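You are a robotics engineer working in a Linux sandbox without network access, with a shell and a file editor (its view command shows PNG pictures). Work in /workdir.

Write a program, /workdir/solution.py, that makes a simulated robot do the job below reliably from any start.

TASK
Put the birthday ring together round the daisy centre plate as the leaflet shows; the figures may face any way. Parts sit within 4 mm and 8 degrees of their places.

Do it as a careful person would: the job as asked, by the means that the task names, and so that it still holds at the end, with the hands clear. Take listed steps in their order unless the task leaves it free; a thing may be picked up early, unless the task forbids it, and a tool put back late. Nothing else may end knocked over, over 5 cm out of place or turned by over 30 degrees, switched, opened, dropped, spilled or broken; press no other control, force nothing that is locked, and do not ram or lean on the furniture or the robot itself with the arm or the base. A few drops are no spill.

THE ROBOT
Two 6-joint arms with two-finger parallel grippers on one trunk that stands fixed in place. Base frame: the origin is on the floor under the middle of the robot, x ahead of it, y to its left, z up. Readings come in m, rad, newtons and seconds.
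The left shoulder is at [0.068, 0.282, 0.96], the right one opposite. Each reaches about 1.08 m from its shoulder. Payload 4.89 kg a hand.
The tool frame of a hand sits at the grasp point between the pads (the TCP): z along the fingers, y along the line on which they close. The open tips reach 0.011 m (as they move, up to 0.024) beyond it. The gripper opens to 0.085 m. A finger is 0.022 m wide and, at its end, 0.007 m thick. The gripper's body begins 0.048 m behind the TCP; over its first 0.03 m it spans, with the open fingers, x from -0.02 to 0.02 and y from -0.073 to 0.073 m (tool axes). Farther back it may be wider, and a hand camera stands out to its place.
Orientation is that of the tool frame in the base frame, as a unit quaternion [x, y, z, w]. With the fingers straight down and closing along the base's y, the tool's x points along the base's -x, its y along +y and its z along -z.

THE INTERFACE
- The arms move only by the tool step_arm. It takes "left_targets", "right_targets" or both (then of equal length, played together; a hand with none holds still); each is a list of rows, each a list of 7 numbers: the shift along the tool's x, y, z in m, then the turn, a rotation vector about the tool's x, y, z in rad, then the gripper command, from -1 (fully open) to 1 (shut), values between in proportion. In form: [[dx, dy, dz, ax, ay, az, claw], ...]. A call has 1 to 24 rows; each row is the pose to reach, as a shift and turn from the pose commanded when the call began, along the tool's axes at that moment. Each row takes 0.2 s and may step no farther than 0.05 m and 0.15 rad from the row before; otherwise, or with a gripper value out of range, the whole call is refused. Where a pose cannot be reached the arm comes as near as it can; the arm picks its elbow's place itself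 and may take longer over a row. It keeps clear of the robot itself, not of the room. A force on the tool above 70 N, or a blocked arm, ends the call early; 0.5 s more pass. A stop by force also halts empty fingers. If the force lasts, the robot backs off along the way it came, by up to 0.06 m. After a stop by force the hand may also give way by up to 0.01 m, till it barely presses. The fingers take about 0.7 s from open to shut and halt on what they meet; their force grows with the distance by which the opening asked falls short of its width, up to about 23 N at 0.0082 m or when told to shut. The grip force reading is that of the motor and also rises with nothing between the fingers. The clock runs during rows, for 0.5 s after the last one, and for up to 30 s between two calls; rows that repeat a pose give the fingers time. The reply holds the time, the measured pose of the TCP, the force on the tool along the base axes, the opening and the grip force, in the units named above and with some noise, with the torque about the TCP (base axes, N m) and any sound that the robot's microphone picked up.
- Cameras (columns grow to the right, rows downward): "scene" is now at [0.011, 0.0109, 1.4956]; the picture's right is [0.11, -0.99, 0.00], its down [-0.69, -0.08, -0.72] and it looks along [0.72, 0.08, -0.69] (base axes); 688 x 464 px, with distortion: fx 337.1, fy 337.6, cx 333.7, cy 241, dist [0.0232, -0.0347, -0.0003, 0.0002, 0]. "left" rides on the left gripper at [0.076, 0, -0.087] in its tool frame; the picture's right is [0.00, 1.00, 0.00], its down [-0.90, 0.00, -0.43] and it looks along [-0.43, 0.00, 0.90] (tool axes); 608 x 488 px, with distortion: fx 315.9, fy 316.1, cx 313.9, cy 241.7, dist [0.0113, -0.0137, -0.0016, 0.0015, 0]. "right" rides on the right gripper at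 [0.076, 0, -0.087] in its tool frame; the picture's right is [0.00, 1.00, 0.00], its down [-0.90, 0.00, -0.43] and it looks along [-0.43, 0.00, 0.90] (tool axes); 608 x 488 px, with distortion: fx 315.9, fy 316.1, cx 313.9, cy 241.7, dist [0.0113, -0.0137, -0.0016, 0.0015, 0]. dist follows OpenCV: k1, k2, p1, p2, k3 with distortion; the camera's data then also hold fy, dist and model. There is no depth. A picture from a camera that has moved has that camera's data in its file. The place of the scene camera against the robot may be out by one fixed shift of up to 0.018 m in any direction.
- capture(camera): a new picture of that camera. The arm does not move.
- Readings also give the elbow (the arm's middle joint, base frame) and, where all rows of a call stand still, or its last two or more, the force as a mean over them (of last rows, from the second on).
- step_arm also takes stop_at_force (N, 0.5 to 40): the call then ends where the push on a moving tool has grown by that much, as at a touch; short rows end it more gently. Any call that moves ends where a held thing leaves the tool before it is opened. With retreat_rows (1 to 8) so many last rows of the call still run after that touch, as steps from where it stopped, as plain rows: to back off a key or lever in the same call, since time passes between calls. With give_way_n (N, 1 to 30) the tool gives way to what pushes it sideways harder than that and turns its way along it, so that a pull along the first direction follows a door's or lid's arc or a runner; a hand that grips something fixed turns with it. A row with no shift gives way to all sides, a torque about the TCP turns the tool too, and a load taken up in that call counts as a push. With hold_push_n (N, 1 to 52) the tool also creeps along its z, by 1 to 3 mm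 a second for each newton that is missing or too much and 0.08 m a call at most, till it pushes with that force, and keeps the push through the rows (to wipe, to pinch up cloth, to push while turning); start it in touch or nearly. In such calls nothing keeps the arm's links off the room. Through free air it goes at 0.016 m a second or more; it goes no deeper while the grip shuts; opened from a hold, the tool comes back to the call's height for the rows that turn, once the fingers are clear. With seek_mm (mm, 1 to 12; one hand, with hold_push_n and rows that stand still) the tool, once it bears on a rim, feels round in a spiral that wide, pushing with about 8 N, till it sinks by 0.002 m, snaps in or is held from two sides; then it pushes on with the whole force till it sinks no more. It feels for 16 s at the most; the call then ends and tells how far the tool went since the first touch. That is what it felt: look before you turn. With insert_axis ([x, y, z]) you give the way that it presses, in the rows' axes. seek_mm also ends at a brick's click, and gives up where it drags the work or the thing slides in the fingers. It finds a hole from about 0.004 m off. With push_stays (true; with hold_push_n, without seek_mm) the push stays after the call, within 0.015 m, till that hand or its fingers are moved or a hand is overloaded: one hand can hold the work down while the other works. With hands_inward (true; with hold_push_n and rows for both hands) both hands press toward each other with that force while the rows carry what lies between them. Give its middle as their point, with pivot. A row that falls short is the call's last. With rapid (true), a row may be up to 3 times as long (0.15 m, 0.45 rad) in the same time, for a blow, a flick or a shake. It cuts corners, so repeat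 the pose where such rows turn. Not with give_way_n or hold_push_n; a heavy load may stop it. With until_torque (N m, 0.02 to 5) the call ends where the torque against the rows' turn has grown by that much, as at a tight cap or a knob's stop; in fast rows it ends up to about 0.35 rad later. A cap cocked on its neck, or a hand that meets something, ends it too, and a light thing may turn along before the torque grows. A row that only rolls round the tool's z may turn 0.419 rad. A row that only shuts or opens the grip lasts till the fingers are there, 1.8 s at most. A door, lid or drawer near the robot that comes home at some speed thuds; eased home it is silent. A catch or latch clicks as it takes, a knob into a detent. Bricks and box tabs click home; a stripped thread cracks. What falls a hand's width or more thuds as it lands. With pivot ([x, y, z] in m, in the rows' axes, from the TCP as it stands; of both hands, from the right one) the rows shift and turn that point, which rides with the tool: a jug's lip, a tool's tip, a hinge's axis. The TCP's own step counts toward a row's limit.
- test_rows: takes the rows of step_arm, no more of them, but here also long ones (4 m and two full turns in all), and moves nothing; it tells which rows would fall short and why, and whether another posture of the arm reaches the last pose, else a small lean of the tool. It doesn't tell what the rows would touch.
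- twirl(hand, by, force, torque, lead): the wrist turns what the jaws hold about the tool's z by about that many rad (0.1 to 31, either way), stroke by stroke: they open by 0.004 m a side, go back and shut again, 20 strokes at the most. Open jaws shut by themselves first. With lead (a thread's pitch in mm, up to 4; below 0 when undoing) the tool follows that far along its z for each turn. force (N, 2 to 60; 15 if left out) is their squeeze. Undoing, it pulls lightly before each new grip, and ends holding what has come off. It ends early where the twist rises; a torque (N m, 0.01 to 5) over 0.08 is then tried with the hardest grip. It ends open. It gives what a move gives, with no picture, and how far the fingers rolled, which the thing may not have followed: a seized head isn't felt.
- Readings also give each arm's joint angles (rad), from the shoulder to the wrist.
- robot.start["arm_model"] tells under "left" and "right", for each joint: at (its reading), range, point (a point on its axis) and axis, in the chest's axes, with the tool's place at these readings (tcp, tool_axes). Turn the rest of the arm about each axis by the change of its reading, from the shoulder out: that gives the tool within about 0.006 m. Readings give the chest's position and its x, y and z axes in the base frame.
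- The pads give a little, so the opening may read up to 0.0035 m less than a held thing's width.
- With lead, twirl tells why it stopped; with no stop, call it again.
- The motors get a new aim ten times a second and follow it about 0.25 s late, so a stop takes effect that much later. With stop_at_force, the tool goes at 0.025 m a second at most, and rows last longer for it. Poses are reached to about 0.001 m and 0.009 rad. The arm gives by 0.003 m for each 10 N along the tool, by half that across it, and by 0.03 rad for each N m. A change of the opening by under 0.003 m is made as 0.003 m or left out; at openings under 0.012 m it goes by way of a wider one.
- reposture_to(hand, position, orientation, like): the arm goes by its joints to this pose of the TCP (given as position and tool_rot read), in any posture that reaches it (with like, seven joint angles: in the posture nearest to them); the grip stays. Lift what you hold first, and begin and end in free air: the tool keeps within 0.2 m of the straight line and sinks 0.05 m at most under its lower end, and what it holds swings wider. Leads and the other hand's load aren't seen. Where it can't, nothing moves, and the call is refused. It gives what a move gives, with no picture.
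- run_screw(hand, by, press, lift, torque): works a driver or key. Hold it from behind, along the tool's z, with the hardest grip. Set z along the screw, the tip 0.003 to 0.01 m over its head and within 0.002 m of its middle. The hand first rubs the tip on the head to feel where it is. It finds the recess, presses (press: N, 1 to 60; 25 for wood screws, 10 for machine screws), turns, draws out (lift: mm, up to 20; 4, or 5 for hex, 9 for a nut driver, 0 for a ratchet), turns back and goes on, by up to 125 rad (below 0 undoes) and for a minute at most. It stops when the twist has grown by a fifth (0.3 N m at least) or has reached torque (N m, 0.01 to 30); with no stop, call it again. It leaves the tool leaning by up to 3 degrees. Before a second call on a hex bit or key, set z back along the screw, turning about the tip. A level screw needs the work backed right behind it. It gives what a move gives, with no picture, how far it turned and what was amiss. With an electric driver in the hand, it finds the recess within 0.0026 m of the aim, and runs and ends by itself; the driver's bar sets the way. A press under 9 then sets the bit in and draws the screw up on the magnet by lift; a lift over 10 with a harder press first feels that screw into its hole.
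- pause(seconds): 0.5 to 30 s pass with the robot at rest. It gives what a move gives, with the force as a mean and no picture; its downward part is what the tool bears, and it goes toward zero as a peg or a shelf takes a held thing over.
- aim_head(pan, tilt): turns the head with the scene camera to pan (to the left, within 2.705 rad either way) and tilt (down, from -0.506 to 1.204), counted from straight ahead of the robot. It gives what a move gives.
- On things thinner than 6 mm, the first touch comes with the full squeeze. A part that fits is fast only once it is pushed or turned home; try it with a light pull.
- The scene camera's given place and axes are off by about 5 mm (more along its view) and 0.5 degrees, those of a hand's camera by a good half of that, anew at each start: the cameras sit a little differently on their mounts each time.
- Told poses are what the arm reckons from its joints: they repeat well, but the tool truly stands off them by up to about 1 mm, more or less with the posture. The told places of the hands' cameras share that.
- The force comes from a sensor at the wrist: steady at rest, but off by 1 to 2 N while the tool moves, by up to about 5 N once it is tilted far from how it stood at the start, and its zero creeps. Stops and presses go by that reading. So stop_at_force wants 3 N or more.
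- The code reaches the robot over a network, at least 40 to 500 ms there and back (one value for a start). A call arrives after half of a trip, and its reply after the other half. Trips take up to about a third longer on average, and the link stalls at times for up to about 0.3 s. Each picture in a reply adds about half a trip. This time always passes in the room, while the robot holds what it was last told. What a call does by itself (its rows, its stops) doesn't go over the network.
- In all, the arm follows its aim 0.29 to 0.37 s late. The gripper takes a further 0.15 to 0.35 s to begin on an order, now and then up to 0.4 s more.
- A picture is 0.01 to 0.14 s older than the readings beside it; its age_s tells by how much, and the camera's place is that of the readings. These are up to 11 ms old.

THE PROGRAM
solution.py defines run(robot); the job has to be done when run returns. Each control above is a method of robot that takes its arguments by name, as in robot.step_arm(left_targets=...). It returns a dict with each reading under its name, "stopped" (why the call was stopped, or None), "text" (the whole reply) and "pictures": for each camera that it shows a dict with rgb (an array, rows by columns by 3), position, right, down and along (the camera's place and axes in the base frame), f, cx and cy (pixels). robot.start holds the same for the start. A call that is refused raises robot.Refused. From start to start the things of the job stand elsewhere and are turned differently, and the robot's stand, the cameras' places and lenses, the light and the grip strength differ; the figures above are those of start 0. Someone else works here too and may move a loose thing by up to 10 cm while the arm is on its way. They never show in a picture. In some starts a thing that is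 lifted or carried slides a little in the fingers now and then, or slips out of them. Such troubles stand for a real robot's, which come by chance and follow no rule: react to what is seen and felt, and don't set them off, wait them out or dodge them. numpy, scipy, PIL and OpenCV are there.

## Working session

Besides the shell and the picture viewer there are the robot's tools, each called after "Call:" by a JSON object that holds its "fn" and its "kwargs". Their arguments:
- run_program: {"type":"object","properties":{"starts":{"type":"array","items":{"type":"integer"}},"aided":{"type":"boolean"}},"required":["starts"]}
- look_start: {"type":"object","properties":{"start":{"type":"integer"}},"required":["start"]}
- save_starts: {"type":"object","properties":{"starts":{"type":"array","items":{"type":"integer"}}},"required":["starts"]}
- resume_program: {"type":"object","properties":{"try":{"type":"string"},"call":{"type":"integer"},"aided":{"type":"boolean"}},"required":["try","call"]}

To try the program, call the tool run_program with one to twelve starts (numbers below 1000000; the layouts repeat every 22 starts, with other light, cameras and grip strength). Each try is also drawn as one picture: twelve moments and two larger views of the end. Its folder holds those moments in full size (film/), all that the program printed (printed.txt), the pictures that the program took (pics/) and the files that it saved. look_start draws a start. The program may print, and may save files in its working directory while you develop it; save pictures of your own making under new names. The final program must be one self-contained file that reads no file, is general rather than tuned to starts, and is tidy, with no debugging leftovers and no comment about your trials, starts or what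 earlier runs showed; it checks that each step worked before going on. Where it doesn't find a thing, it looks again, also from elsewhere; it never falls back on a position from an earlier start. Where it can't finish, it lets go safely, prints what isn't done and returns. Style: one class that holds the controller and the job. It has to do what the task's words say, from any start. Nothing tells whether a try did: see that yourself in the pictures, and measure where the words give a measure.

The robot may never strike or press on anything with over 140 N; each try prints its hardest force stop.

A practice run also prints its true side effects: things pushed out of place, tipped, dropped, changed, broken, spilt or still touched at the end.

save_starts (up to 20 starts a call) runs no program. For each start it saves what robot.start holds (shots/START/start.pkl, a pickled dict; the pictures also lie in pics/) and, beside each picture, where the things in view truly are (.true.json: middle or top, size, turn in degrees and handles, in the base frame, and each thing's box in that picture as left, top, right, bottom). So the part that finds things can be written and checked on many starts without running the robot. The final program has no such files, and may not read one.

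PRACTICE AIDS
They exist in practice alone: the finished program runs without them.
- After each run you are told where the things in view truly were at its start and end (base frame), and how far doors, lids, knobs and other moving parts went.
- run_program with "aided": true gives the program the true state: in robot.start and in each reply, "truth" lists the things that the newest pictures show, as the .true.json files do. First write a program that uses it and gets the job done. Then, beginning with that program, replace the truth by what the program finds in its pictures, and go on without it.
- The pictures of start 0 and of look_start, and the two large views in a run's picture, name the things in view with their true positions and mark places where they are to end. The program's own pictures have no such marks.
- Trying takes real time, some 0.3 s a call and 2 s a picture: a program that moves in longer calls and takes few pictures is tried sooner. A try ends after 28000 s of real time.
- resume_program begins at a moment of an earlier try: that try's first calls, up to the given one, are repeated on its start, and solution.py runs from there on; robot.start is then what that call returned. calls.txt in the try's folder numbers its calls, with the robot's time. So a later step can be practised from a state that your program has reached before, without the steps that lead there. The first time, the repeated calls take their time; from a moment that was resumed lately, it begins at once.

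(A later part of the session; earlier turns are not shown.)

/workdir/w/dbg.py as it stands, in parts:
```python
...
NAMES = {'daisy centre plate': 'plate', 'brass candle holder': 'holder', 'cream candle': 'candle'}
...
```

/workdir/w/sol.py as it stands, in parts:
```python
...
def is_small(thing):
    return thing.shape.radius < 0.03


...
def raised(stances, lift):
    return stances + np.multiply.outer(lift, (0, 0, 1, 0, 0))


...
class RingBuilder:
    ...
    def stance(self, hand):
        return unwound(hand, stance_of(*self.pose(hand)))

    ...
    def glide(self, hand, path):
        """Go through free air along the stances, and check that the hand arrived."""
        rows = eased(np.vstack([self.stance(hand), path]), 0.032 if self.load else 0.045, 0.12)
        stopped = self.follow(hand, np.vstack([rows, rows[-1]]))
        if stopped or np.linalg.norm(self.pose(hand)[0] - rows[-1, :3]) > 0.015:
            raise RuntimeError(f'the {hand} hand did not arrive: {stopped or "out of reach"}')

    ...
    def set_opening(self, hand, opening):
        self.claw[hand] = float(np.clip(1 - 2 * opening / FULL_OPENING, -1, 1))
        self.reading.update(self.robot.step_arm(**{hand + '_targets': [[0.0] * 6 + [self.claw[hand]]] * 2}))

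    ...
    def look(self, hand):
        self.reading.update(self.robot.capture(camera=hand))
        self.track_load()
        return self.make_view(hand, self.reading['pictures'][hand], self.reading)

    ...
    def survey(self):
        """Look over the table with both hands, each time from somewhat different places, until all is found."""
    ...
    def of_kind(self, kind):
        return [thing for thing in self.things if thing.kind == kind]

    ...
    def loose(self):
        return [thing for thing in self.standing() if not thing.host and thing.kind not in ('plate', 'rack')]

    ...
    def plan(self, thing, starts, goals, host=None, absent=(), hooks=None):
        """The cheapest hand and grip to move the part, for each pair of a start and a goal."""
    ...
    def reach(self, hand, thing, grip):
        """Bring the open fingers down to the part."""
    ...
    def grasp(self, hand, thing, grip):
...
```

Call:
{"fn": "run_program", "kwargs": {"starts": [5,11,1,2], "aided": true}}

```text
start 5: the program ran to its end; ended at 794 s after 410 calls; force stops 0; side effects: none; picture: runs/015_start5/film.png
truly, at the start (base frame, m): daisy centre plate middle [0.894, 0.147, 0.75], turned 179.0 degrees; green ring piece middle [0.9, 0.345, 0.75], turned 0.0 degrees; brass candle holder middle [0.715, 0.13, 0.752], turned -89.0 degrees; cream candle middle [0.907, -0.066, 0.779], turned -90.0 degrees; heart figure middle [0.764, 0.007, 0.764], turned 40.0 degrees; yellow ring piece middle [0.723, 0.375, 0.75], turned 3.0 degrees; brass candle holder middle [0.71, -0.179, 0.752], turned -80.0 degrees; cream candle middle [0.907, -0.119, 0.779], turned -90.0 degrees; daisy figure middle [1.037, -0.041, 0.767], turned -59.0 degrees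; orange ring piece middle [1.032, 0.335, 0.75], turned -4.0 degrees; brass candle holder middle [0.702, 0.08, 0.752], turned 8.0 degrees; cream candle middle [0.907, -0.172, 0.779], turned -90.0 degrees; ladybird figure middle [0.731, 0.217, 0.77], turned -27.0 degrees; blue ring piece middle [0.813, 0.368, 0.75], turned 179.0 degrees; brass candle holder middle [0.763, 0.067, 0.752], turned -56.0 degrees; cream candle middle [0.907, -0.225, 0.779], turned -90.0 degrees
truly, at the end (base frame, m): daisy centre plate middle [0.895, 0.147, 0.75], turned 178.0 degrees; green ring piece middle [0.813, 0.149, 0.75], turned 179.0 degrees; brass candle holder middle [0.859, 0.064, 0.759], turned -88.0 degrees; cream candle middle [0.932, 0.23, 0.787], turned -57.0 degrees; heart figure middle [0.81, 0.115, 0.771], turned -15.0 degrees; yellow ring piece middle [0.893, 0.066, 0.75], turned -91.0 degrees; brass candle holder middle [0.932, 0.23, 0.759], turned -52.0 degrees; cream candle middle [0.978, 0.111, 0.787], turned -69.0 degrees; daisy figure middle [0.927, 0.063, 0.774], turned -15.0 degrees; orange ring piece middle [0.975, 0.145, 0.75], turned -1.0 degrees; brass candle holder middle [0.812, 0.184, 0.759], turned 23.0 degrees; cream candle middle [0.812, 0.184, 0.787], turned -66.0 degrees; ladybird figure middle [0.978, 0.179, 0.777], turned -15.0 degrees; blue ring piece middle [0.897, 0.228, 0.75], turned 89.0 degrees; brass candle holder middle [0.977, 0.111, 0.759], turned -72.0 degrees; cream candle middle [0.859, 0.063, 0.787], turned -68.0 degrees
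0
 641.9   feel 2.7 [-0.   0.2]  [-0.8  0.5  2.9]
 645.1   #78 confirm holder True 0.84/64 moved [-0.   0.1  0. ] err [ 1.2 -1.1 -0.3  0. ] tilt 0
 645.1   #78 confirm candle True 0.99/74 moved [ 0.3 -0.3  0.1] err [ 0.7 -1.3 -0.7  0. ] tilt 0
 645.1 MOVE candle left to holder cost 1.9 [906.7 -66.5] [931.4 229.4] [-28.6  22. ] [-0. 22.]
 648.6   #79 confirm candle True 1.00/86 moved [-0.4  0.   0.1] err [-0.7 -0.5  0.8  0. ] tilt 0
 653.0   feel -0.1 [-0.2 -0.1]  [-0.9  0.1 -0.3]
 661.2   #80 load 0.7857142857142857 moved [-0.1  0.1 -0.7] [ 0.   0.1 -0. ] err [-0.9 -0.6  2.4  0. ] tilt 0 open 11.8
 661.2   #80 confirm holder True 0.87/90 moved [-0.1 -0.3  0. ] err [ 0.2 -0.9  0.1  0. ] tilt 0
 666.8   feel 4.7 [ 0.1 -0. ] stop [0.  0.1 0.4]
 670.2   #81 confirm holder True 0.95/65 moved [1.4 0.3 0.1] err [ 0.7 -0.7  0.2  0. ] tilt 0
 670.2   #81 confirm candle True 0.93/74 moved [1.8 0.1 0.1] err [ 1.4 -0.8 -0.3  0. ] tilt 0
 670.2 MOVE candle right to holder cost 1.6 [ 907.7 -172. ] [811.8 182.5] [ 6.6 22. ] [30. 22.]
 678.4   #82 confirm candle True 0.95/84 moved [-1.2 -0.5 -0. ] err [-0.4 -0.5 -0.3  0. ] tilt 0
 682.8   feel -0.1 [-0.2 -0.3]  [ 0.6 -0.4  1.9]
 691.8   #83 load 0.6964285714285714 moved [-0.2 -0.4 -0.8] [ 0.   0.1 -0. ] err [ 0.5 -0.4  0.1  0. ] tilt 1 open 12.2
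 691.8   #83 confirm holder True 0.76/88 moved [ 0.2  0.3 -0. ] err [-0.  -1.2  0.6 -0. ] tilt 0
 697.4   feel 1.9 [ 0.2 -0.2]  [-0.6 -0.8  4.3]
 700.6   #84 confirm holder True 0.89/64 moved [0.5 0.1 0. ] err [ 0.5 -1.1  0.6 -0. ] tilt 0
 700.6   #84 confirm candle True 0.96/73 moved [ 0.  -0.1  0.1] err [ 0.6 -1.4  0.1  0. ] tilt 0
 700.6 MOVE candle right to holder cost 0.8 [ 907.7 -225. ] [858.7  63.1] [ 8.8 15. ] [30. 15.]
 704.1   #85 confirm candle True 0.94/85 moved [-1.4 -0.7  0. ] err [-0.7 -0.7 -0.   0. ] tilt 0
 708.5   feel -0.6 [0.  0.6]  [ 0.3 -0.3  1.4]
 717.0   #86 load 0.9074074074074074 moved [-0.3 -0.3 -1.2] [ 0.   0.1 -0. ] err [-0.2 -1.2  1.6  0. ] tilt 0 open 12.2
 717.0   #86 confirm holder True 0.89/94 moved [-0.2  0.1  0.1] err [-0.5 -0.8  0.   0. ] tilt 0
 722.7   feel 3.7 [-0.1 -0.8] stop [-0.1  0.3  2.5]
 725.9   #87 confirm holder True 0.86/64 moved [ 0.3 -0.5 -0. ] err [-0.2 -1.4  0.   0. ] tilt 0
 725.9   #87 confirm candle True 0.97/73 moved [ 0.4 -0.1  0.1] err [-0.1 -0.7 -0.4  0. ] tilt 0
 783.7 stock z 0.7402 unseen [] ra90 pl96 ye*88 or*90 bl*90 gr*87 ho*76 ho*89 ho*88 ho*90 fi*72 he*80 la*74 da*80 ca*74 ca*84 ca*81 ca*84
The ring is complete.

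start 11: the program ran to its end; ended at 754 s after 352 calls; force stops 0; side effects: none; picture: runs/015_start11/film.png
truly, at the start (base frame, m): daisy centre plate middle [0.843, 0.124, 0.75], turned 90.0 degrees; green ring piece middle [0.864, 0.309, 0.75], turned 3.0 degrees; brass candle holder middle [0.943, -0.209, 0.752], turned -67.0 degrees; cream candle middle [0.857, -0.016, 0.779], turned -90.0 degrees; heart figure middle [0.726, 0.177, 0.764], turned -168.0 degrees; yellow ring piece middle [0.663, 0.398, 0.75], turned 3.0 degrees; brass candle holder middle [0.783, 0.288, 0.752], turned -173.0 degrees; cream candle middle [0.857, -0.069, 0.779], turned -90.0 degrees; daisy figure middle [0.683, -0.127, 0.767], turned -66.0 degrees; orange ring piece middle [0.963, 0.368, 0.75], turned 2.0 degrees; brass candle holder middle [0.65, -0.003, 0.752], turned -35.0 degrees; cream candle middle [0.857, -0.122, 0.779], turned -90.0 degrees; ladybird figure middle [0.973, 0.058, 0.77], turned -165.0 degrees; blue ring piece middle [0.768, 0.406, 0.75], turned -5.0 degrees; brass candle holder middle [0.916, -0.154, 0.752], turned -93.0 degrees; cream candle middle [0.857, -0.175, 0.779], turned -90.0 degrees
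truly, at the end (base frame, m): daisy centre plate middle [0.843, 0.134, 0.75], turned 90.0 degrees; green ring piece middle [0.762, 0.134, 0.75], turned 180.0 degrees; brass candle holder middle [0.808, 0.051, 0.759], turned -38.0 degrees; cream candle middle [0.927, 0.1, 0.787], turned -87.0 degrees; heart figure middle [0.759, 0.1, 0.771], turned 165.0 degrees; yellow ring piece middle [0.843, 0.053, 0.75], turned -91.0 degrees; brass candle holder middle [0.927, 0.1, 0.759], turned 172.0 degrees; cream candle middle [0.879, 0.218, 0.787], turned -59.0 degrees; daisy figure middle [0.877, 0.05, 0.774], turned -16.0 degrees; orange ring piece middle [0.924, 0.134, 0.75], turned 0.0 degrees; brass candle holder middle [0.76, 0.169, 0.759], turned -49.0 degrees; cream candle middle [0.76, 0.169, 0.787], turned -54.0 degrees; ladybird figure middle [0.927, 0.169, 0.777], turned 165.0 degrees; blue ring piece middle [0.844, 0.215, 0.75], turned 90.0 degrees; brass candle holder middle [0.878, 0.218, 0.759], turned -53.0 degrees; cream candle middle [0.808, 0.051, 0.787], turned -75.0 degrees
 err [ 0.8 -0.8 -0.3  0. ] tilt 0
 582.8   feel 4.7 [ 0.1 -0. ] stop [0.5 1.4 0.3]
 586.5   #60 confirm holder True 0.91/66 moved [ 0.2 -0.1  0. ] err [ 1.  -0.8 -0.3  0. ] tilt 0
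 586.5   #60 confirm candle True 0.99/73 moved [0.3 0.6 0.1] err [ 1.  -0.7 -0.7  0. ] tilt 0
 586.5 MOVE candle left to holder cost 0.8 [856.9 -69.4] [878.1 217.1] [-30.6  15. ] [-0. 15.]
 590.8   #61 confirm candle True 0.90/86 moved [0.2 0.3 0.1] err [ 0.1 -0.2  0.4  0. ] tilt 0
 596.2   feel -0.8 [-0.   0.1]  [-0.3  0.6  0.3]
 605.2   #62 load 0.8679245283018868 moved [-0.4 -0.4 -2. ] [ 0.   0.1 -0. ] err [-0.1 -0.4  2.4  0. ] tilt 0 open 12.1
 605.2   #62 confirm holder True 0.90/92 moved [0.5 0.1 0.1] err [ 0.7 -0.8 -0.4  0. ] tilt 0
 611.7   feel 5.4 [0.2 0.1] stop [0.2 1.3 0.2]
 615.4   #63 confirm holder True 0.95/62 moved [0.9 0.2 0.1] err [ 1.5 -0.7 -0.3  0. ] tilt 0
 615.4   #63 confirm candle True 1.00/74 moved [1.4 0.2 0.1] err [ 1.2 -0.6 -0.8  0. ] tilt 0
 615.4 MOVE candle right to holder cost 0.6 [ 856.9 -122.5] [760.7 167.7] [8.2 8. ] [45.  8.]
 624.3   #64 confirm candle True 0.98/85 moved [-0.6 -0.2 -0. ] err [-0.6 -0.7  0.1  0. ] tilt 0
 629.7   feel 0.2 [ 0.1 -0.2]  [0.3 0.1 0.7]
 638.9   #65 load 0.9761904761904762 moved [-0.4 -0.1 -2.1] [ 0. -0.  0.] err [-0.5 -1.1  2.4  0. ] tilt 0 open 12.1
 638.9   #65 confirm holder True 0.94/93 moved [-0.5  0.5  0.1] err [ 0.2  0.2 -0.4  0. ] tilt 0
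 645.6   feel 5.5 [-0.3 -0.1] stop [0.7 0.3 1.4]
 649.3   #66 confirm holder True 0.97/64 moved [0.5 0.1 0.1] err [ 0.7 -0.6 -0.3  0. ] tilt 0
 649.3   #66 confirm candle True 0.99/73 moved [1.2 0.2 0.1] err [ 1.2 -0.6 -0.8  0. ] tilt 0
 649.3 MOVE candle right to holder cost 0.2 [ 857.  -175.3] [808.9  51.4] [14.8  8. ] [30.  8.]
 653.2   #67 confirm candle True 0.99/85 moved [-0.5 -0.2  0.1] err [-0.6 -0.5  0.2  0. ] tilt 0
 658.6   feel 0.3 [-0.1  0.2]  [0.1 0.2 0.9]
 667.4   #68 load 0.6976744186046512 moved [-0.2 -0.5 -1.4] [ 0.  0. -0.] err [-0.1 -0.8  1.5  0. ] tilt 0 open 12.1
 667.4   #68 confirm holder True 0.97/93 moved [-0.6 -0.7  0.2] err [ 0.2 -0.3  0.2  0. ] tilt 0
 674.2   feel 4.0 [ 0.1 -0.4] stop [0.4 0.3 1.1]
 677.9   #69 confirm holder True 0.91/64 moved [ 0.2 -0.1  0.1] err [ 0.4 -0.4  0.2  0. ] tilt 0
 677.9   #69 confirm candle True 0.93/73 moved [0.9 0.4 0.1] err [ 0.8 -0.1 -0.3  0. ] tilt 0
 742.7 stock z 0.7400 unseen [] ra93 pl93 ye*92 or*90 bl*84 gr*85 ho*86 ho*84 ho*92 ho*92 fi*68 he*83 la*70 da*76 ca*80 ca*79 ca*86 ca*83
The ring is complete.

start 1: the program ran to its end; ended at 669 s after 325 calls; force stops 0; side effects: none; picture: runs/015_start1/film.png
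truly, at the start (base frame, m): daisy centre plate middle [0.756, 0.13, 0.75], turned -5.0 degrees; green ring piece middle [0.933, 0.228, 0.75], turned -10.0 degrees; brass candle holder middle [0.966, 0.057, 0.752], turned 86.0 degrees; cream candle middle [0.857, -0.066, 0.779], turned -90.0 degrees; heart figure middle [0.864, 0.006, 0.764], turned -175.0 degrees; yellow ring piece middle [0.666, 0.363, 0.75], turned -1.0 degrees; brass candle holder middle [0.678, -0.263, 0.752], turned 114.0 degrees; cream candle middle [0.857, -0.119, 0.779], turned -90.0 degrees; daisy figure middle [0.831, -0.289, 0.767], turned 80.0 degrees; orange ring piece middle [1.01, 0.382, 0.75], turned 96.0 degrees; brass candle holder middle [0.717, 0.004, 0.752], turned 17.0 degrees; cream candle middle [0.857, -0.172, 0.779], turned -90.0 degrees; ladybird figure middle [0.64, -0.086, 0.77], turned -17.0 degrees; blue ring piece middle [0.8, 0.37, 0.75], turned 19.0 degrees; brass candle holder middle [0.92, -0.132, 0.752], turned 71.0 degrees; cream candle middle [0.857, -0.225, 0.779], turned -90.0 degrees
truly, at the end (base frame, m): daisy centre plate middle [0.757, 0.129, 0.75], turned -5.0 degrees; green ring piece middle [0.676, 0.137, 0.75], turned 175.0 degrees; brass candle holder middle [0.715, 0.049, 0.759], turned 96.0 degrees; cream candle middle [0.8, 0.208, 0.787], turned -62.0 degrees; heart figure middle [0.67, 0.103, 0.771], turned 165.0 degrees; yellow ring piece middle [0.749, 0.049, 0.75], turned -95.0 degrees; brass candle holder middle [0.837, 0.087, 0.759], turned 143.0 degrees; cream candle middle [0.715, 0.049, 0.787], turned -77.0 degrees; daisy figure middle [0.783, 0.044, 0.774], turned 30.0 degrees; orange ring piece middle [0.837, 0.121, 0.75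], turned -5.0 degrees; brass candle holder middle [0.8, 0.209, 0.759], turned 4.0 degrees; cream candle middle [0.677, 0.172, 0.787], turned -72.0 degrees; ladybird figure middle [0.842, 0.155, 0.777], turned -15.0 degrees; blue ring piece middle [0.765, 0.209, 0.75], turned 84.0 degrees; brass candle holder middle [0.677, 0.171, 0.759], turned 99.0 degrees; cream candle middle [0.837, 0.087, 0.787], turned -61.0 degrees
  0.9 -0. ] tilt 0
 515.8   feel 4.7 [-0.2  0.2] stop [-1.1  1.1  0.8]
 519.4   #55 confirm holder True 0.89/63 moved [0.6 0.1 0.1] err [ 0.5 -0.3  0.9 -0. ] tilt 0
 519.4   #55 confirm candle True 0.97/74 moved [ 1.2 -0.1  0.1] err [0.8 0.5 0.5 0. ] tilt 0
 519.4 MOVE candle right to holder cost 0.8 [ 856.1 -225. ] [837.5  86.4] [ 0.5 15. ] [30. 15.]
 528.3   #56 confirm candle True 0.99/82 moved [-0.   0.7  0. ] err [-0.9  0.7  0.8  0. ] tilt 0
 533.3   feel 0.2 [ 0.2 -0.4]  [-0.7  0.   0.2]
 542.2   #57 load 0.7192982456140351 moved [-0.2 -0.1 -1.4] [-0.   0.1  0. ] err [-0.8  0.8  2.3  0. ] tilt 0 open 12.0
 542.2   #57 confirm holder True 0.89/93 moved [-2.1  0.4  0.1] err [-0.6 -0.2  0.6 -0. ] tilt 0
 548.4   feel 4.0 [ 0.5 -0.4] stop [-1.1  0.5  0.5]
 552.0   #58 confirm holder True 0.82/67 moved [-0.1  0.1  0. ] err [-1.7 -0.   0.7 -0. ] tilt 0
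 552.0   #58 confirm candle True 0.99/72 moved [0.2 0.6 0.1] err [-0.6  0.1  0.2  0. ] tilt 0
 552.0 MOVE candle right to holder cost 0.0 [ 856.3 -171.7] [677.4 171.2] [13.2  0. ] [30.  0.]
 555.8   #59 confirm candle True 1.00/83 moved [0.4 0.6 0.1] err [-0.4  0.9  0.8  0. ] tilt 0
 560.8   feel 0.3 [-0.1  0.4]  [-0.4  0.3  1.1]
 570.3   #60 load 0.9705882352941176 moved [ 0.2 -0.3 -0.3] [0.  0.1 0. ] err [0.2 1.  1.4 0. ] tilt 1 open 11.5
 570.3   #60 confirm holder True 0.93/81 moved [-1.1  0.2  0.1] err [ 0.3  0.4  0.6 -0. ] tilt 0
 576.7   feel 3.2 [0.1 0.6] stop [-0.1  1.   1.1]
 580.1   #61 confirm holder True 0.88/68 moved [-0.2  0.1  0. ] err [-1.   0.5  0.6 -0. ] tilt 0
 580.1   #61 confirm candle True 1.00/73 moved [0.1 0.1 0.1] err [-0.4  0.1  0.2  0. ] tilt 0
 580.1 MOVE candle right to holder cost 0.0 [ 856.4 -119. ] [714.7  49.4] [18.3  0. ] [30.  0.]
 583.8   #62 confirm candle True 0.98/85 moved [0.2 0.9 0.1] err [-0.4  0.9  1.1  0. ] tilt 0
 588.8   feel -0.1 [0. 0.]  [-0.6  0.   0.9]
 597.1   #63 load 0.9142857142857143 moved [ 0.1 -0.1  0.4] [0.  0.1 0. ] err [-0.2  0.7  1.1  0. ] tilt 0 open 12.0
 597.1   #63 confirm holder True 0.98/82 moved [-0.8  0.1  0.1] err [-1.1  0.6  0.5 -0. ] tilt 0
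 603.7   feel 2.7 [ 0.3 -0.2] stop [ 0.1 -0.4  1. ]
 607.3   #64 confirm holder True 0.86/71 moved [-0.2 -0.   0. ] err [-1.3  0.6  0.5 -0. ] tilt 0
 607.3   #64 confirm candle True 0.96/73 moved [0.3 0.4 0. ] err [-0.1  0.5  0.   0. ] tilt 0
 668.2 stock z 0.7408 unseen ['ladybird'] ra89 pl90 ye*87 or*81 bl*76 gr*84 ho*80 ho*82 ho*88 ho*89 fi*64 he*83 da*82 ca*81 ca*85 ca*82 ca*87
stopped for study

start 2: the program ran to its end; ended at 589 s after 278 calls; force stops 0; side effects: ring holder0 on the floor; picture: runs/015_start2/film.png
truly, at the start (base frame, m): daisy centre plate middle [0.692, 0.112, 0.75], turned -170.0 degrees; green ring piece middle [0.787, 0.361, 0.75], turned 172.0 degrees; brass candle holder middle [0.614, -0.106, 0.752], turned -82.0 degrees; cream candle middle [0.857, -0.066, 0.779], turned -90.0 degrees; heart figure middle [0.959, -0.087, 0.764], turned 128.0 degrees; yellow ring piece middle [0.687, 0.393, 0.75], turned 3.0 degrees; brass candle holder middle [0.684, -0.092, 0.752], turned 76.0 degrees; cream candle middle [0.857, -0.119, 0.779], turned -90.0 degrees; daisy figure middle [0.887, 0.015, 0.767], turned -155.0 degrees; orange ring piece middle [0.96, 0.377, 0.75], turned 167.0 degrees; brass candle holder middle [0.651, -0.265, 0.752], turned -10.0 degrees; cream candle middle [0.857, -0.172, 0.779], turned -90.0 degrees; ladybird figure middle [1.014, -0.001, 0.77], turned 53.0 degrees; blue ring piece middle [0.899, 0.124, 0.75], turned -87.0 degrees; brass candle holder middle [0.663, -0.021, 0.752], turned 157.0 degrees; cream candle middle [0.857, -0.225, 0.779], turned -90.0 degrees
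truly, at the end (base frame, m): daisy centre plate middle [0.718, 0.112, 0.75], turned -171.0 degrees; green ring piece middle [0.704, 0.192, 0.75], turned 100.0 degrees; cream candle middle [0.857, -0.066, 0.779], turned -90.0 degrees; heart figure middle [0.959, -0.087, 0.764], turned 128.0 degrees; yellow ring piece middle [0.638, 0.099, 0.75], turned -171.0 degrees; brass candle holder middle [0.806, 0.092, 0.759], turned 56.0 degrees; cream candle middle [0.857, -0.119, 0.779], turned -90.0 degrees; daisy figure middle [0.887, 0.015, 0.767], turned -155.0 degrees; orange ring piece middle [0.732, 0.033, 0.75], turned -80.0 degrees; brass candle holder middle [0.63, 0.132, 0.759], turned 62.0 degrees; cream candle middle [0.857, -0.172, 0.779], turned -90.0 degrees; ladybird figure middle [1.014, -0.001, 0.77], turned 53.0 degrees; blue ring piece middle [0.798, 0.126, 0.75], turned 10.0 degrees; brass candle holder middle [0.738, 0.2, 0.759], turned 111.0 degrees; cream candle middle [0.857, -0.225, 0.779], turned -90.0 degrees; fir figure middle [0.951, -0.032, 0.771], turned -37.0 degrees
 the tool; the commanded pose is now the measured one
Setback: the holder slipped out of the fingers
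 411.7 stock z 0.7402 unseen [] ra90 pl93 ye*62 or*93 bl*82 gr*86 ho87 ho85 ho83 ho66 fi84 he89 la86 da83 ca93 ca91 ca87 ca81
 411.7 MOVE holder left to blue cost 0.1 [684.4 -92.3] [805.4  91.2] [-10.1   0. ] [-30.   0.]
 431.2   #59 confirm holder True 0.92/92 moved [0.5 0.1 0.2] err [ 0.9 -0.2  0.5 -0. ] tilt 0
 435.0   feel -0.3 [ 0.1 -0.4]  [-0.5  0.2  1.2]
 443.0   #60 load 0.5277777777777778 moved [-0.   0.  -0.2] [-0.  -0.1  0. ] err [-0.1 -0.8  0.3 -0. ] tilt 1 open 15.5
 443.0   #60 confirm blue True 0.98/126 moved [ 0.4  0.4 -0.1] err [ 0.7 -0.9  0.2  0.5] tilt 0
 448.6   feel 2.6 [0.4 0.1] stop [-0.4 -0.1  1.5]
 451.7   #61 confirm blue True 0.96/123 moved [ 0.   0.2 -0.1] err [-0.3 -0.7  0.2 -0.3] tilt 0
 451.7   #61 confirm holder True 0.85/92 moved [ 0.2 -0.1  0.2] err [ 0.9 -0.3  0.4 -0. ] tilt 0
 451.7 MOVE holder left to green cost 0.1 [662.8 -21.4] [738.5 199.6] [46.6  0. ] [-0.  0.]
 460.0   #62 confirm holder True 0.88/92 moved [-0.   0.3 -0. ] err [-0.2 -0.1  0.7 -0. ] tilt 0
 463.9   feel 0.4 [0.3 0.2]  [-0.6  0.3  0.6]
 472.2   #63 load 0.6363636363636364 moved [ 0.  -0.1 -0.2] [-0.  -0.1 -0. ] err [ 0.2 -0.3  0.7 -0. ] tilt 0 open 14.7
 472.2   #63 confirm green True 0.86/119 moved [0.5 0.1 0. ] err [ 0.4 -0.5  0.2  0.5] tilt 0
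 477.7   feel 2.7 [-0.7  0. ] stop [-0.4 -0.5  1.4]
 480.7   #64 confirm green True 0.90/123 moved [-0.5  0.4 -0. ] err [ 1.  -0.1  0.2 -0.3] tilt 0
 480.7   #64 confirm holder True 0.89/92 moved [0.3 0.5 0.1] err [ 0.7  0.2  0.4 -0. ] tilt 0
 480.7 MOVE holder right to yellow cost 0.1 [ 650.8 -265.1] [630.3 132.6] [2. 0.] [75.  0.]
 490.5   #65 confirm holder True 0.98/93 moved [ 0.4 -0.1  0.2] err [ 0.2 -0.2  0.5  0. ] tilt 0
 494.4   feel 0.1 [ 0.3 -0.4]  [ 0.2  0.1 -0.6]
 503.6   #66 load 0.6153846153846154 moved [ 0. -0. -0.] [-0. -0.  0.] err [-0.  -0.6 -0.   0. ] tilt 1 open 15.2
 503.6   #66 confirm yellow True 0.90/136 moved [ 0.1 -0.5 -0.1] err [ 0.6 -0.5  0.1  0.3] tilt 0
 509.0   feel 2.0 [-0.1 -0.1] stop [-0.4  0.5 -0.4]
 512.3   #67 confirm yellow True 0.92/134 moved [-0.2 -0.2  0.1] err [ 0.4 -0.7  0.2  0.3] tilt 0
 512.3   #67 confirm holder True 0.96/93 moved [-0.1 -0.2  0.2] err [ 0.3 -0.3  0.4  0. ] tilt 0
Setback: the holder cannot be reached
 588.7 stock z 0.7402 unseen ['holder'] ra88 pl93 ye*79 or*89 bl*90 gr*87 ho*76 ho*91 ho*91 fi84 he91 la85 da83 ca93 ca92 ca90 ca82
stopped for study
```

```bash
cd /workdir; for r in 015_start2 015_start5 015_start11 015_start1; do echo == $r; grep -n -E "SLIP|Setback|TRUE|stock|stopped" runs/$r/printed.txt | cut -c1-260; done
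```

```text
== 015_start2
1:  55.8 stock z 0.7402 unseen [] ra92 pl90 ye95 or94 bl92 gr95 ho90 ho87 ho86 ho86 fi84 he88 la88 da83 ca96 ca93 ca93 ca84
26:Setback: the fingers did not close on the orange
27: 233.7 stock z 0.7402 unseen [] ra89 pl90 ye*81 or94 bl93 gr*87 ho89 ho89 ho89 ho87 fi83 he88 la88 da80 ca93 ca88 ca86 ca81
53: 355.4   SLIP holder from [ 614.1 -106.4  740.8] tcp rise 87.2 stopped in row 5 (left hand): the held thing left the tool; the commanded pose is now the measured one
54:Setback: the holder slipped out of the fingers
55: 411.7 stock z 0.7402 unseen [] ra90 pl93 ye*62 or*93 bl*82 gr*86 ho87 ho85 ho83 ho66 fi84 he89 la86 da83 ca93 ca91 ca87 ca81
80:Setback: the holder cannot be reached
81: 588.7 stock z 0.7402 unseen ['holder'] ra88 pl93 ye*79 or*89 bl*90 gr*87 ho*76 ho*91 ho*91 fi84 he91 la85 da83 ca93 ca92 ca90 ca82
82:stopped for study
== 015_start5
1:  53.2 stock z 0.7402 unseen [] ra93 pl90 ye93 or96 bl94 gr95 ho86 ho86 ho83 ho71 fi78 he77 la81 da78 ca83 ca76 ca74 ca71
23: 207.3 stock z 0.7402 unseen [] ra79 pl92 ye*88 or96 bl92 gr*87 ho85 ho77 ho75 ho75 fi79 he80 la78 da76 ca71 ca68 ca67 ca64
160: 783.7 stock z 0.7402 unseen [] ra90 pl96 ye*88 or*90 bl*90 gr*87 ho*76 ho*89 ho*88 ho*90 fi*72 he*80 la*74 da*80 ca*74 ca*84 ca*81 ca*84
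== 015_start11
1:  63.0 stock z 0.7400 unseen [] ra91 pl89 ye92 or94 bl93 gr95 ho89 ho85 ho85 ho85 fi86 he88 la83 da81 ca91 ca91 ca89 ca88
147: 742.7 stock z 0.7400 unseen [] ra93 pl93 ye*92 or*90 bl*84 gr*85 ho*86 ho*84 ho*92 ho*92 fi*68 he*83 la*70 da*76 ca*80 ca*79 ca*86 ca*83
== 015_start1
1:  59.2 stock z 0.7408 unseen [] ra86 pl88 ye89 or91 bl93 gr95 ho85 ho84 ho83 ho80 fi66 he89 la77 da78 ca94 ca91 ca87 ca83
136: 668.2 stock z 0.7408 unseen ['ladybird'] ra89 pl90 ye*87 or*81 bl*76 gr*84 ho*80 ho*82 ho*88 ho*89 fi*64 he*83 da*82 ca*81 ca*85 ca*82 ca*87
137:stopped for study
```

```bash
cd /workdir; grep -n -B12 -A4 "SLIP" runs/015_start2/printed.txt | cut -c1-330; cat runs/015_start2/calls.txt | sed -n 170,205p | cut -c1-200
```

```text
41- 307.0   #41 confirm blue True 0.89/170 moved [0.2 0.  0.1] err [ 0.1 -0.7  0.   0.4] tilt 0
42- 307.0 MOVE orange left to plate cost 0.2 [864.2 259.4] [732.4  23.9] [-60.5   0. ] [9.5 0. ]
43- 317.3   #42 confirm orange True 0.98/167 moved [0.2 0.  0.1] err [0.7 0.  0.5 0.2] tilt 0
44- 321.2   feel 0.1 [0.3 0.2]  [-0.2  0.1  0.8]
45- 330.5   #43 load 0.831858407079646 moved [-0.2 -0.5  0.7] [-0.  -0.1 -0.2] err [ 0.5  0.2 -0.4 -0.3] tilt 0 open 50.8
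46- 330.5   #43 confirm plate True 0.93/167 moved [ 0.8 -0.1  0. ] err [ 0.4  0.6 -0.3  0.4] tilt 0
47- 336.9   feel 2.0 [ 0.3 -0.5] stop [-0.7  0.5  1.3]
48- 340.0   #44 confirm plate True 0.94/180 moved [ 0.2 -0.2  0.1] err [ 0.7  0.4 -0.2  0.4] tilt 0
49- 340.0   #44 confirm orange True 0.94/159 moved [0.1 0.3 0.5] err [-0.1 -0.1  0.2 -0.1] tilt 0
50- 340.0 MOVE holder left to yellow cost 0.0 [ 613.4 -106.5] [630.8 132.7] [-28.7   0. ] [-30.   0.]
51- 348.3   #45 confirm holder True 0.91/94 moved [0.7 0.1 0.2] err [ 0.1 -0.4  0.8  0. ] tilt 0
52- 352.2   feel 0.2 [0.3 0.6]  [-0.1  0.   0.9]
53: 355.4   SLIP holder from [ 614.1 -106.4  740.8] tcp rise 87.2 stopped in row 5 (left hand): the held thing left the tool; the commanded pose is now the measured one
54-Setback: the holder slipped out of the fingers
55- 411.7 stock z 0.7402 unseen [] ra90 pl93 ye*62 or*93 bl*82 gr*86 ho87 ho85 ho83 ho66 fi84 he89 la86 da83 ca93 ca91 ca87 ca81
56- 411.7 MOVE holder left to blue cost 0.1 [684.4 -92.3] [805.4  91.2] [-10.1   0. ] [-30.   0.]
57- 431.2   #59 confirm holder True 0.92/92 moved [0.5 0.1 0.2] err [ 0.9 -0.2  0.5 -0. ] tilt 0
170 355.4 s step_arm
171 358.7 s step_arm
172 358.9 s capture
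173 361.0 s step_arm
174 361.2 s capture
175 366.1 s step_arm
176 366.3 s capture
177 370.7 s step_arm
178 370.9 s capture
179 374.6 s step_arm
180 377.8 s step_arm
181 378.0 s capture
182 381.1 s step_arm
183 381.3 s capture
184 385.5 s step_arm
185 385.8 s capture
186 388.6 s step_arm
187 391.4 s step_arm
188 391.7 s capture
189 393.9 s step_arm
190 394.1 s capture
191 398.9 s step_arm
192 399.2 s capture
193 403.6 s step_arm
194 403.9 s capture
195 408.3 s step_arm
196 408.5 s capture
197 411.7 s step_arm
198 411.9 s capture
199 423.0 s step_arm
200 426.1 s step_arm
201 429.8 s step_arm
202 431.2 s step_arm
203 431.4 s capture
204 433.0 s step_arm
205 435.0 s step_arm
```

View /workdir/runs/015_start2/film.png

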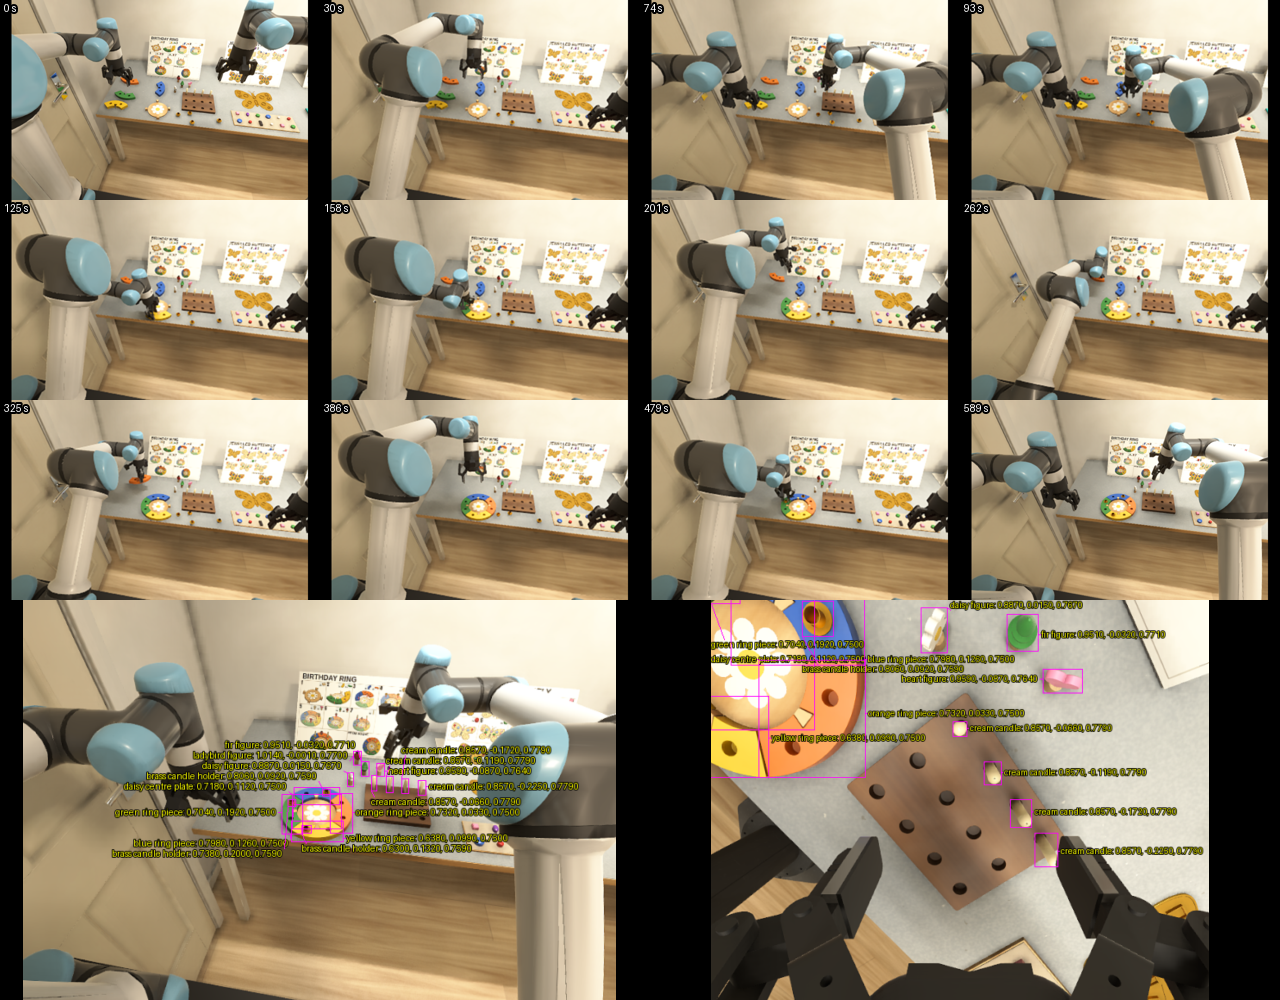

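```bash
cd /workdir; sed -n 1,40p runs/015_start2/printed.txt | cut -c1-200; sed -n 18,24p runs/015_start5/printed.txt | cut -c1-200; ls runs/015_start2 runs/015_start2/film; grep -n -E "SLIP|slipped|TRUE|Setback" runs/014_start11/printed.txt runs/014_start5/printed.txt | cut -c1-200
```

```text
  55.8 stock z 0.7402 unseen [] ra92 pl90 ye95 or94 bl92 gr95 ho90 ho87 ho86 ho86 fi84 he88 la88 da83 ca96 ca93 ca93 ca84
  55.8 MOVE plate right to table cost 0.1 [692.  112.3] [716.  112.3] [9.7 0. ] [9.7 0. ]
  78.5   #14 confirm plate True 0.86/386 moved [ 0.  -0.4 -0.1] err [ 0.  -0.1 -0.1 -0.3] tilt 0
  82.4   feel -0.1 [-0.4 -0.1]  [-0.3  0.3  0.1]
  86.5   feel -0.5 [ 0.5 -0.7]  [ 0.3  0.7 -0.2]
  89.5   #15 confirm plate True 0.86/390 moved [ 0.1  0.  -0.4] err [-0.3 -0.4 -0.1  0.5] tilt 0
  89.5 MOVE yellow left to plate cost 1.9 [696.2 392.9] [628.   96.7] [76.9 15. ] [-96.5  15. ]
 101.7   #16 confirm yellow True 0.98/184 moved [-0.1  0.3 -0.1] err [-0.4 -0.3  0.1 -0.1] tilt 0
 105.4   feel -0.5 [ 0.2 -0.1]  [-0.1  0.3  0.1]
 118.5   #17 load 0.9538461538461539 moved [-0.3 -0.7 -0.2] [-0.1 -0.  -0.3] err [0.7 0.2 0.3 0.5] tilt 0 open 50.8
 118.5   #17 confirm plate True 0.93/314 moved [0.1 0.1 0.2] err [-0.2 -0.4  0.1  0.5] tilt 0
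 124.8   feel 2.1 [0.5 0.5] stop [ 0.  -0.6  0.5]
 127.9   #18 confirm plate True 0.92/323 moved [ 0.7 -0.2 -0.1] err [ 0.5 -0.6 -0.1  0.4] tilt 0
 127.9   #18 confirm yellow True 0.98/174 moved [ 0. -0.  0.] err [ 0.  -0.3  0.1  0.4] tilt 0
 127.9 MOVE green left to plate cost 0.9 [778.1 362.5] [702.8 200.2] [81.7 15. ] [ 9.4 15. ]
 138.6   #19 confirm green True 0.95/200 moved [-0.4 -0.1  0.1] err [ 0.1 -0.1  0.2 -0.4] tilt 0
 142.5   feel -0.3 [ 0.3 -0.5]  [-0.3  0.4  0.3]
 151.6   #20 load 0.8903225806451613 moved [-0.3  0.6 -0.1] [-0.  -0.1  0.1] err [ 0.1 -0.8 -0.1  0.3] tilt 0 open 50.8
 151.6   #20 confirm plate True 0.91/236 moved [-0.   0.5  0. ] err [ 0.5 -0.1 -0.1  0.4] tilt 0
 158.0   feel 2.8 [0.7 0.4] stop [-1.1  0.   0.5]
 161.0   #21 confirm plate True 0.90/265 moved [0.6 0.3 0.1] err [0.1 0.2 0.  0.3] tilt 0
 161.0   #21 confirm green True 0.88/171 moved [ 0.3 -0.1  0.1] err [ 0.3 -0.4  0.1  0.2] tilt 0
 161.0 MOVE orange left to plate cost 1.1 [950.9 378.3] [732.6  23.4] [-103.  -15.] [  9.3 -15. ]
 169.2   #22 confirm orange True 1.00/157 moved [ 0.1 -0.1  0.1] err [ 0.2 -0.9  0.3 -0.1] tilt 0
 173.0   feel 0.4 [ 1.  -0.5]  [-0.8  1.2  2.3]
Setback: the fingers did not close on the orange
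 233.7 stock z 0.7402 unseen [] ra89 pl90 ye*81 or94 bl93 gr*87 ho89 ho89 ho89 ho87 fi83 he88 la88 da80 ca93 ca88 ca86 ca81
 233.7 MOVE orange left to table cost 3.9 [1003.5  335.8] [864. 260.] [47.9 29. ] [104.  29.]
 255.6   #36 confirm orange True 0.96/169 moved [ 0.2  0.  -0.4] err [ 0.3 -0.4  0.  -0. ] tilt 0
 259.3   feel -0.3 [ 0.6 -0.4]  [-1.3  0.5  0.5]
 268.3   #37 load 0.8181818181818182 moved [-0.3  0.9 -0.2] [ 0.  -0.1 -0. ] err [ 0.5  0.  -0.1 -0.3] tilt 1 open 50.5
 272.7   feel 1.9 [ 0.2 -0.2]  [-1.4  1.1  3.8]
 276.2   #38 confirm orange True 0.95/169 moved [ 0.2 -0.4  0.1] err [0.5 0.  0.3 0.5] tilt 0
 276.2 MOVE blue left to plate cost 0.4 [899.5 115.2] [806.5 126.8] [2.9 8. ] [99.3  8. ]
 284.0   #39 confirm blue True 0.94/177 moved [ 0.5 -0.  -0.1] err [ 0.5  0.7 -0.1 -0.1] tilt 0
 287.8   feel -0.6 [-0.2  0.1]  [-0.5 -0.2  0.8]
 297.6   #40 load 0.9365079365079365 moved [ 0.3 -0.5 -0.4] [-0.  -0.1  0.2] err [-0.6 -0.   0.7  0.1] tilt 1 open 50.8
 297.6   #40 confirm plate True 0.86/221 moved [-0.1  0.1 -0. ] err [-0.3  0.4 -0.   0.4] tilt 0
 303.9   feel 2.7 [-0.1 -0.1] stop [0.  0.  1.3]
 307.0   #41 confirm plate True 0.87/257 moved [-0.   0.2 -0.2] err [-0.4  0.7 -0.3  0.5] tilt 0
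 135.9 MOVE orange left to table cost 7.6 [1041.   333.2] [961.1 338.6] [11.1 35. ] [11.1 35. ]
 143.9   #20 confirm orange True 0.89/157 moved [ 0.1  0.1 -0.2] err [-0.4 -1.  -0.1  0.1] tilt 0
 147.5   feel -0.4 [-0.1  0. ]  [1.2 0.3 0.5]
 153.4   feel -0.2 [ 0.1 -0.8]  [ 1.3 -0.5  0.4]
 154.8   feel 1.0 [-0.1  0.1]  [ 0.8 -0.3  0.1]
 207.3 stock z 0.7402 unseen [] ra79 pl92 ye*88 or96 bl92 gr*87 ho85 ho77 ho75 ho75 fi79 he80 la78 da76 ca71 ca68 ca67 ca64
 207.3 MOVE orange left to table cost 7.0 [973.3 330.5] [704. -36.] [64.7 15. ] [60. 15.]
runs/015_start2:
calls.txt
film
film.png
look001.pkl
look002.pkl
look003.pkl
look004.pkl
look005.pkl
look006.pkl
look007.pkl
look008.pkl
look009.pkl
look010.pkl
look011.pkl
look012.pkl
look013.pkl
look014.pkl
look015.pkl
look016.pkl
look017.pkl
look018.pkl
look019.pkl
look020.pkl
look021.pkl
look022.pkl
look023.pkl
look024.pkl
look025.pkl
look026.pkl
look027.pkl
look028.pkl
look029.pkl
look030.pkl
look031.pkl
look032.pkl
look033.pkl
look034.pkl
look035.pkl
look036.pkl
look037.pkl
look038.pkl
look039.pkl
look040.pkl
look041.pkl
look042.pkl
look043.pkl
look044.pkl
look045.pkl
look046.pkl
look047.pkl
look048.pkl
look049.pkl
look050.pkl
look051.pkl
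look052.pkl
look053.pkl
look054.pkl
look055.pkl
look056.pkl
look057.pkl
look058.pkl
look059.pkl
look060.pkl
look061.pkl
look062.pkl
look063.pkl
look064.pkl
look065.pkl
look066.pkl
look067.pkl
look068.pkl
look069.pkl
look070.pkl
look071.pkl
look072.pkl
look073.pkl
look074.pkl
look075.pkl
look076.pkl
look077.pkl
look078.pkl
look079.pkl
look080.pkl
pics
printed.txt
solution.py

runs/015_start2/film:
00_0s.png
01_30s.png
02_74s.png
03_93s.png
04_125s.png
05_158s.png
06_201s.png
07_262s.png
08_325s.png
09_386s.png
10_479s.png
11_589s.png
runs/014_start11/printed.txt:24:Setback: the green slipped out of the fingers
runs/014_start11/printed.txt:31:Setback: the green slipped out of the fingers
runs/014_start11/printed.txt:49:Setback: the green slipped out of the fingers
runs/014_start11/printed.txt:61:Setback: the holder slipped out of the fingers
runs/014_start5/printed.txt:13:Setback: the green slipped out of the fingers
runs/014_start5/printed.txt:46:Setback: the orange slipped out of the fingers
runs/014_start5/printed.txt:92:Setback: the holder does not go in
runs/014_start5/printed.txt:187:Setback: the candle does not go in
```

```bash
cd /workdir; sed -n 58,70p runs/014_start11/printed.txt | cut -c1-220
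cat > w/x_drop.py <<'EOF'

class Drop(Debug):
    def true_near(self, kind, place, skip):
        self.reading.update(self.robot.capture(camera='scene'))
        tr = self.reading.get('truth') or []
        tr = tr.get('things', []) if isinstance(tr, dict) else tr
        tr = [t for t in list(tr) + list(self.truth) if NAMES.get(t['name'], t['name'].split()[0]) == kind]
        tr = [t for t in tr if all(np.linalg.norm(np.array(t['centre'][:2]) - s[:2]) > 0.004 for s in skip)]
        return min(tr, key=lambda t: np.linalg.norm(t['centre'] - place)) if tr else None

    def run(self):
        self.survey()
        small = [t for t in self.loose() if is_small(t)]
        landed = []
        for i in self.random.permutation(len(small)):
            t = small[i]
            try:
                m = self.plan(t, [t], [t])[0][0]
                if not np.isfinite(m.cost) or t.position[0] < self.table.front + 0.05:
                    continue
                self.reach(m.hand, t, m.grip)
                self.grasp(m.hand, t, m.grip)
                h = (0.03, 0.06)[(i + int(self.table.left * 1000)) % 2]
                start = t.position.copy()
                self.glide(m.hand, [raised(self.stance(m.hand), h)])
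                self.load = None
                self.set_opening(m.hand, m.grip.width + 0.005)
                self.robot.pause(seconds=2)
                self.things.remove(t) if False else None
                self.things = [o for o in self.things if o is not t]
                self.glide(m.hand, [raised(self.stance(m.hand), 0.1 - h)])
                self.look(m.hand)
                o = self.true_near(t.kind, start, [x.position for x in self.of_kind(t.kind)] + landed)
                if o:
                    landed.append(np.array(o['centre']))
                print('DROP', t.kind, 'h', h, 'tool tilt %.0f' % np.degrees(self.stance(m.hand)[4]), 'from', start * 1000, o and (np.array(o['centre']) - start) * 1000, o and (o['tilt'], o['yaw'], o['foot_top_z']))
            except RuntimeError as e:
                print('ERR', t.kind, e)
                self.load = None
        self.survey()
    def say(self, *a): pass

def run(robot):
    try:
        Drop(robot).run()
    except SystemExit:
        pass
EOF
cat w/sol.py w/dbg.py w/x_drop.py > solution.py; python -c "import solution"
```

```text
1031.0 MOVE holder left to table cost 0.1 [782.9 287.6] [744.  52.] [0.2 0. ] [15.  0.]
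1037.8   #149 confirm holder True 0.94/93 moved [0.2 0.1 0.1] err [ 0.1 -0.3  0.8  0. ]
1042.2   feel 0.8 [-0.1 -1. ]  [ 1.  -0.7 -1.6]
Setback: the holder slipped out of the fingers
Not done: yellow, green
```

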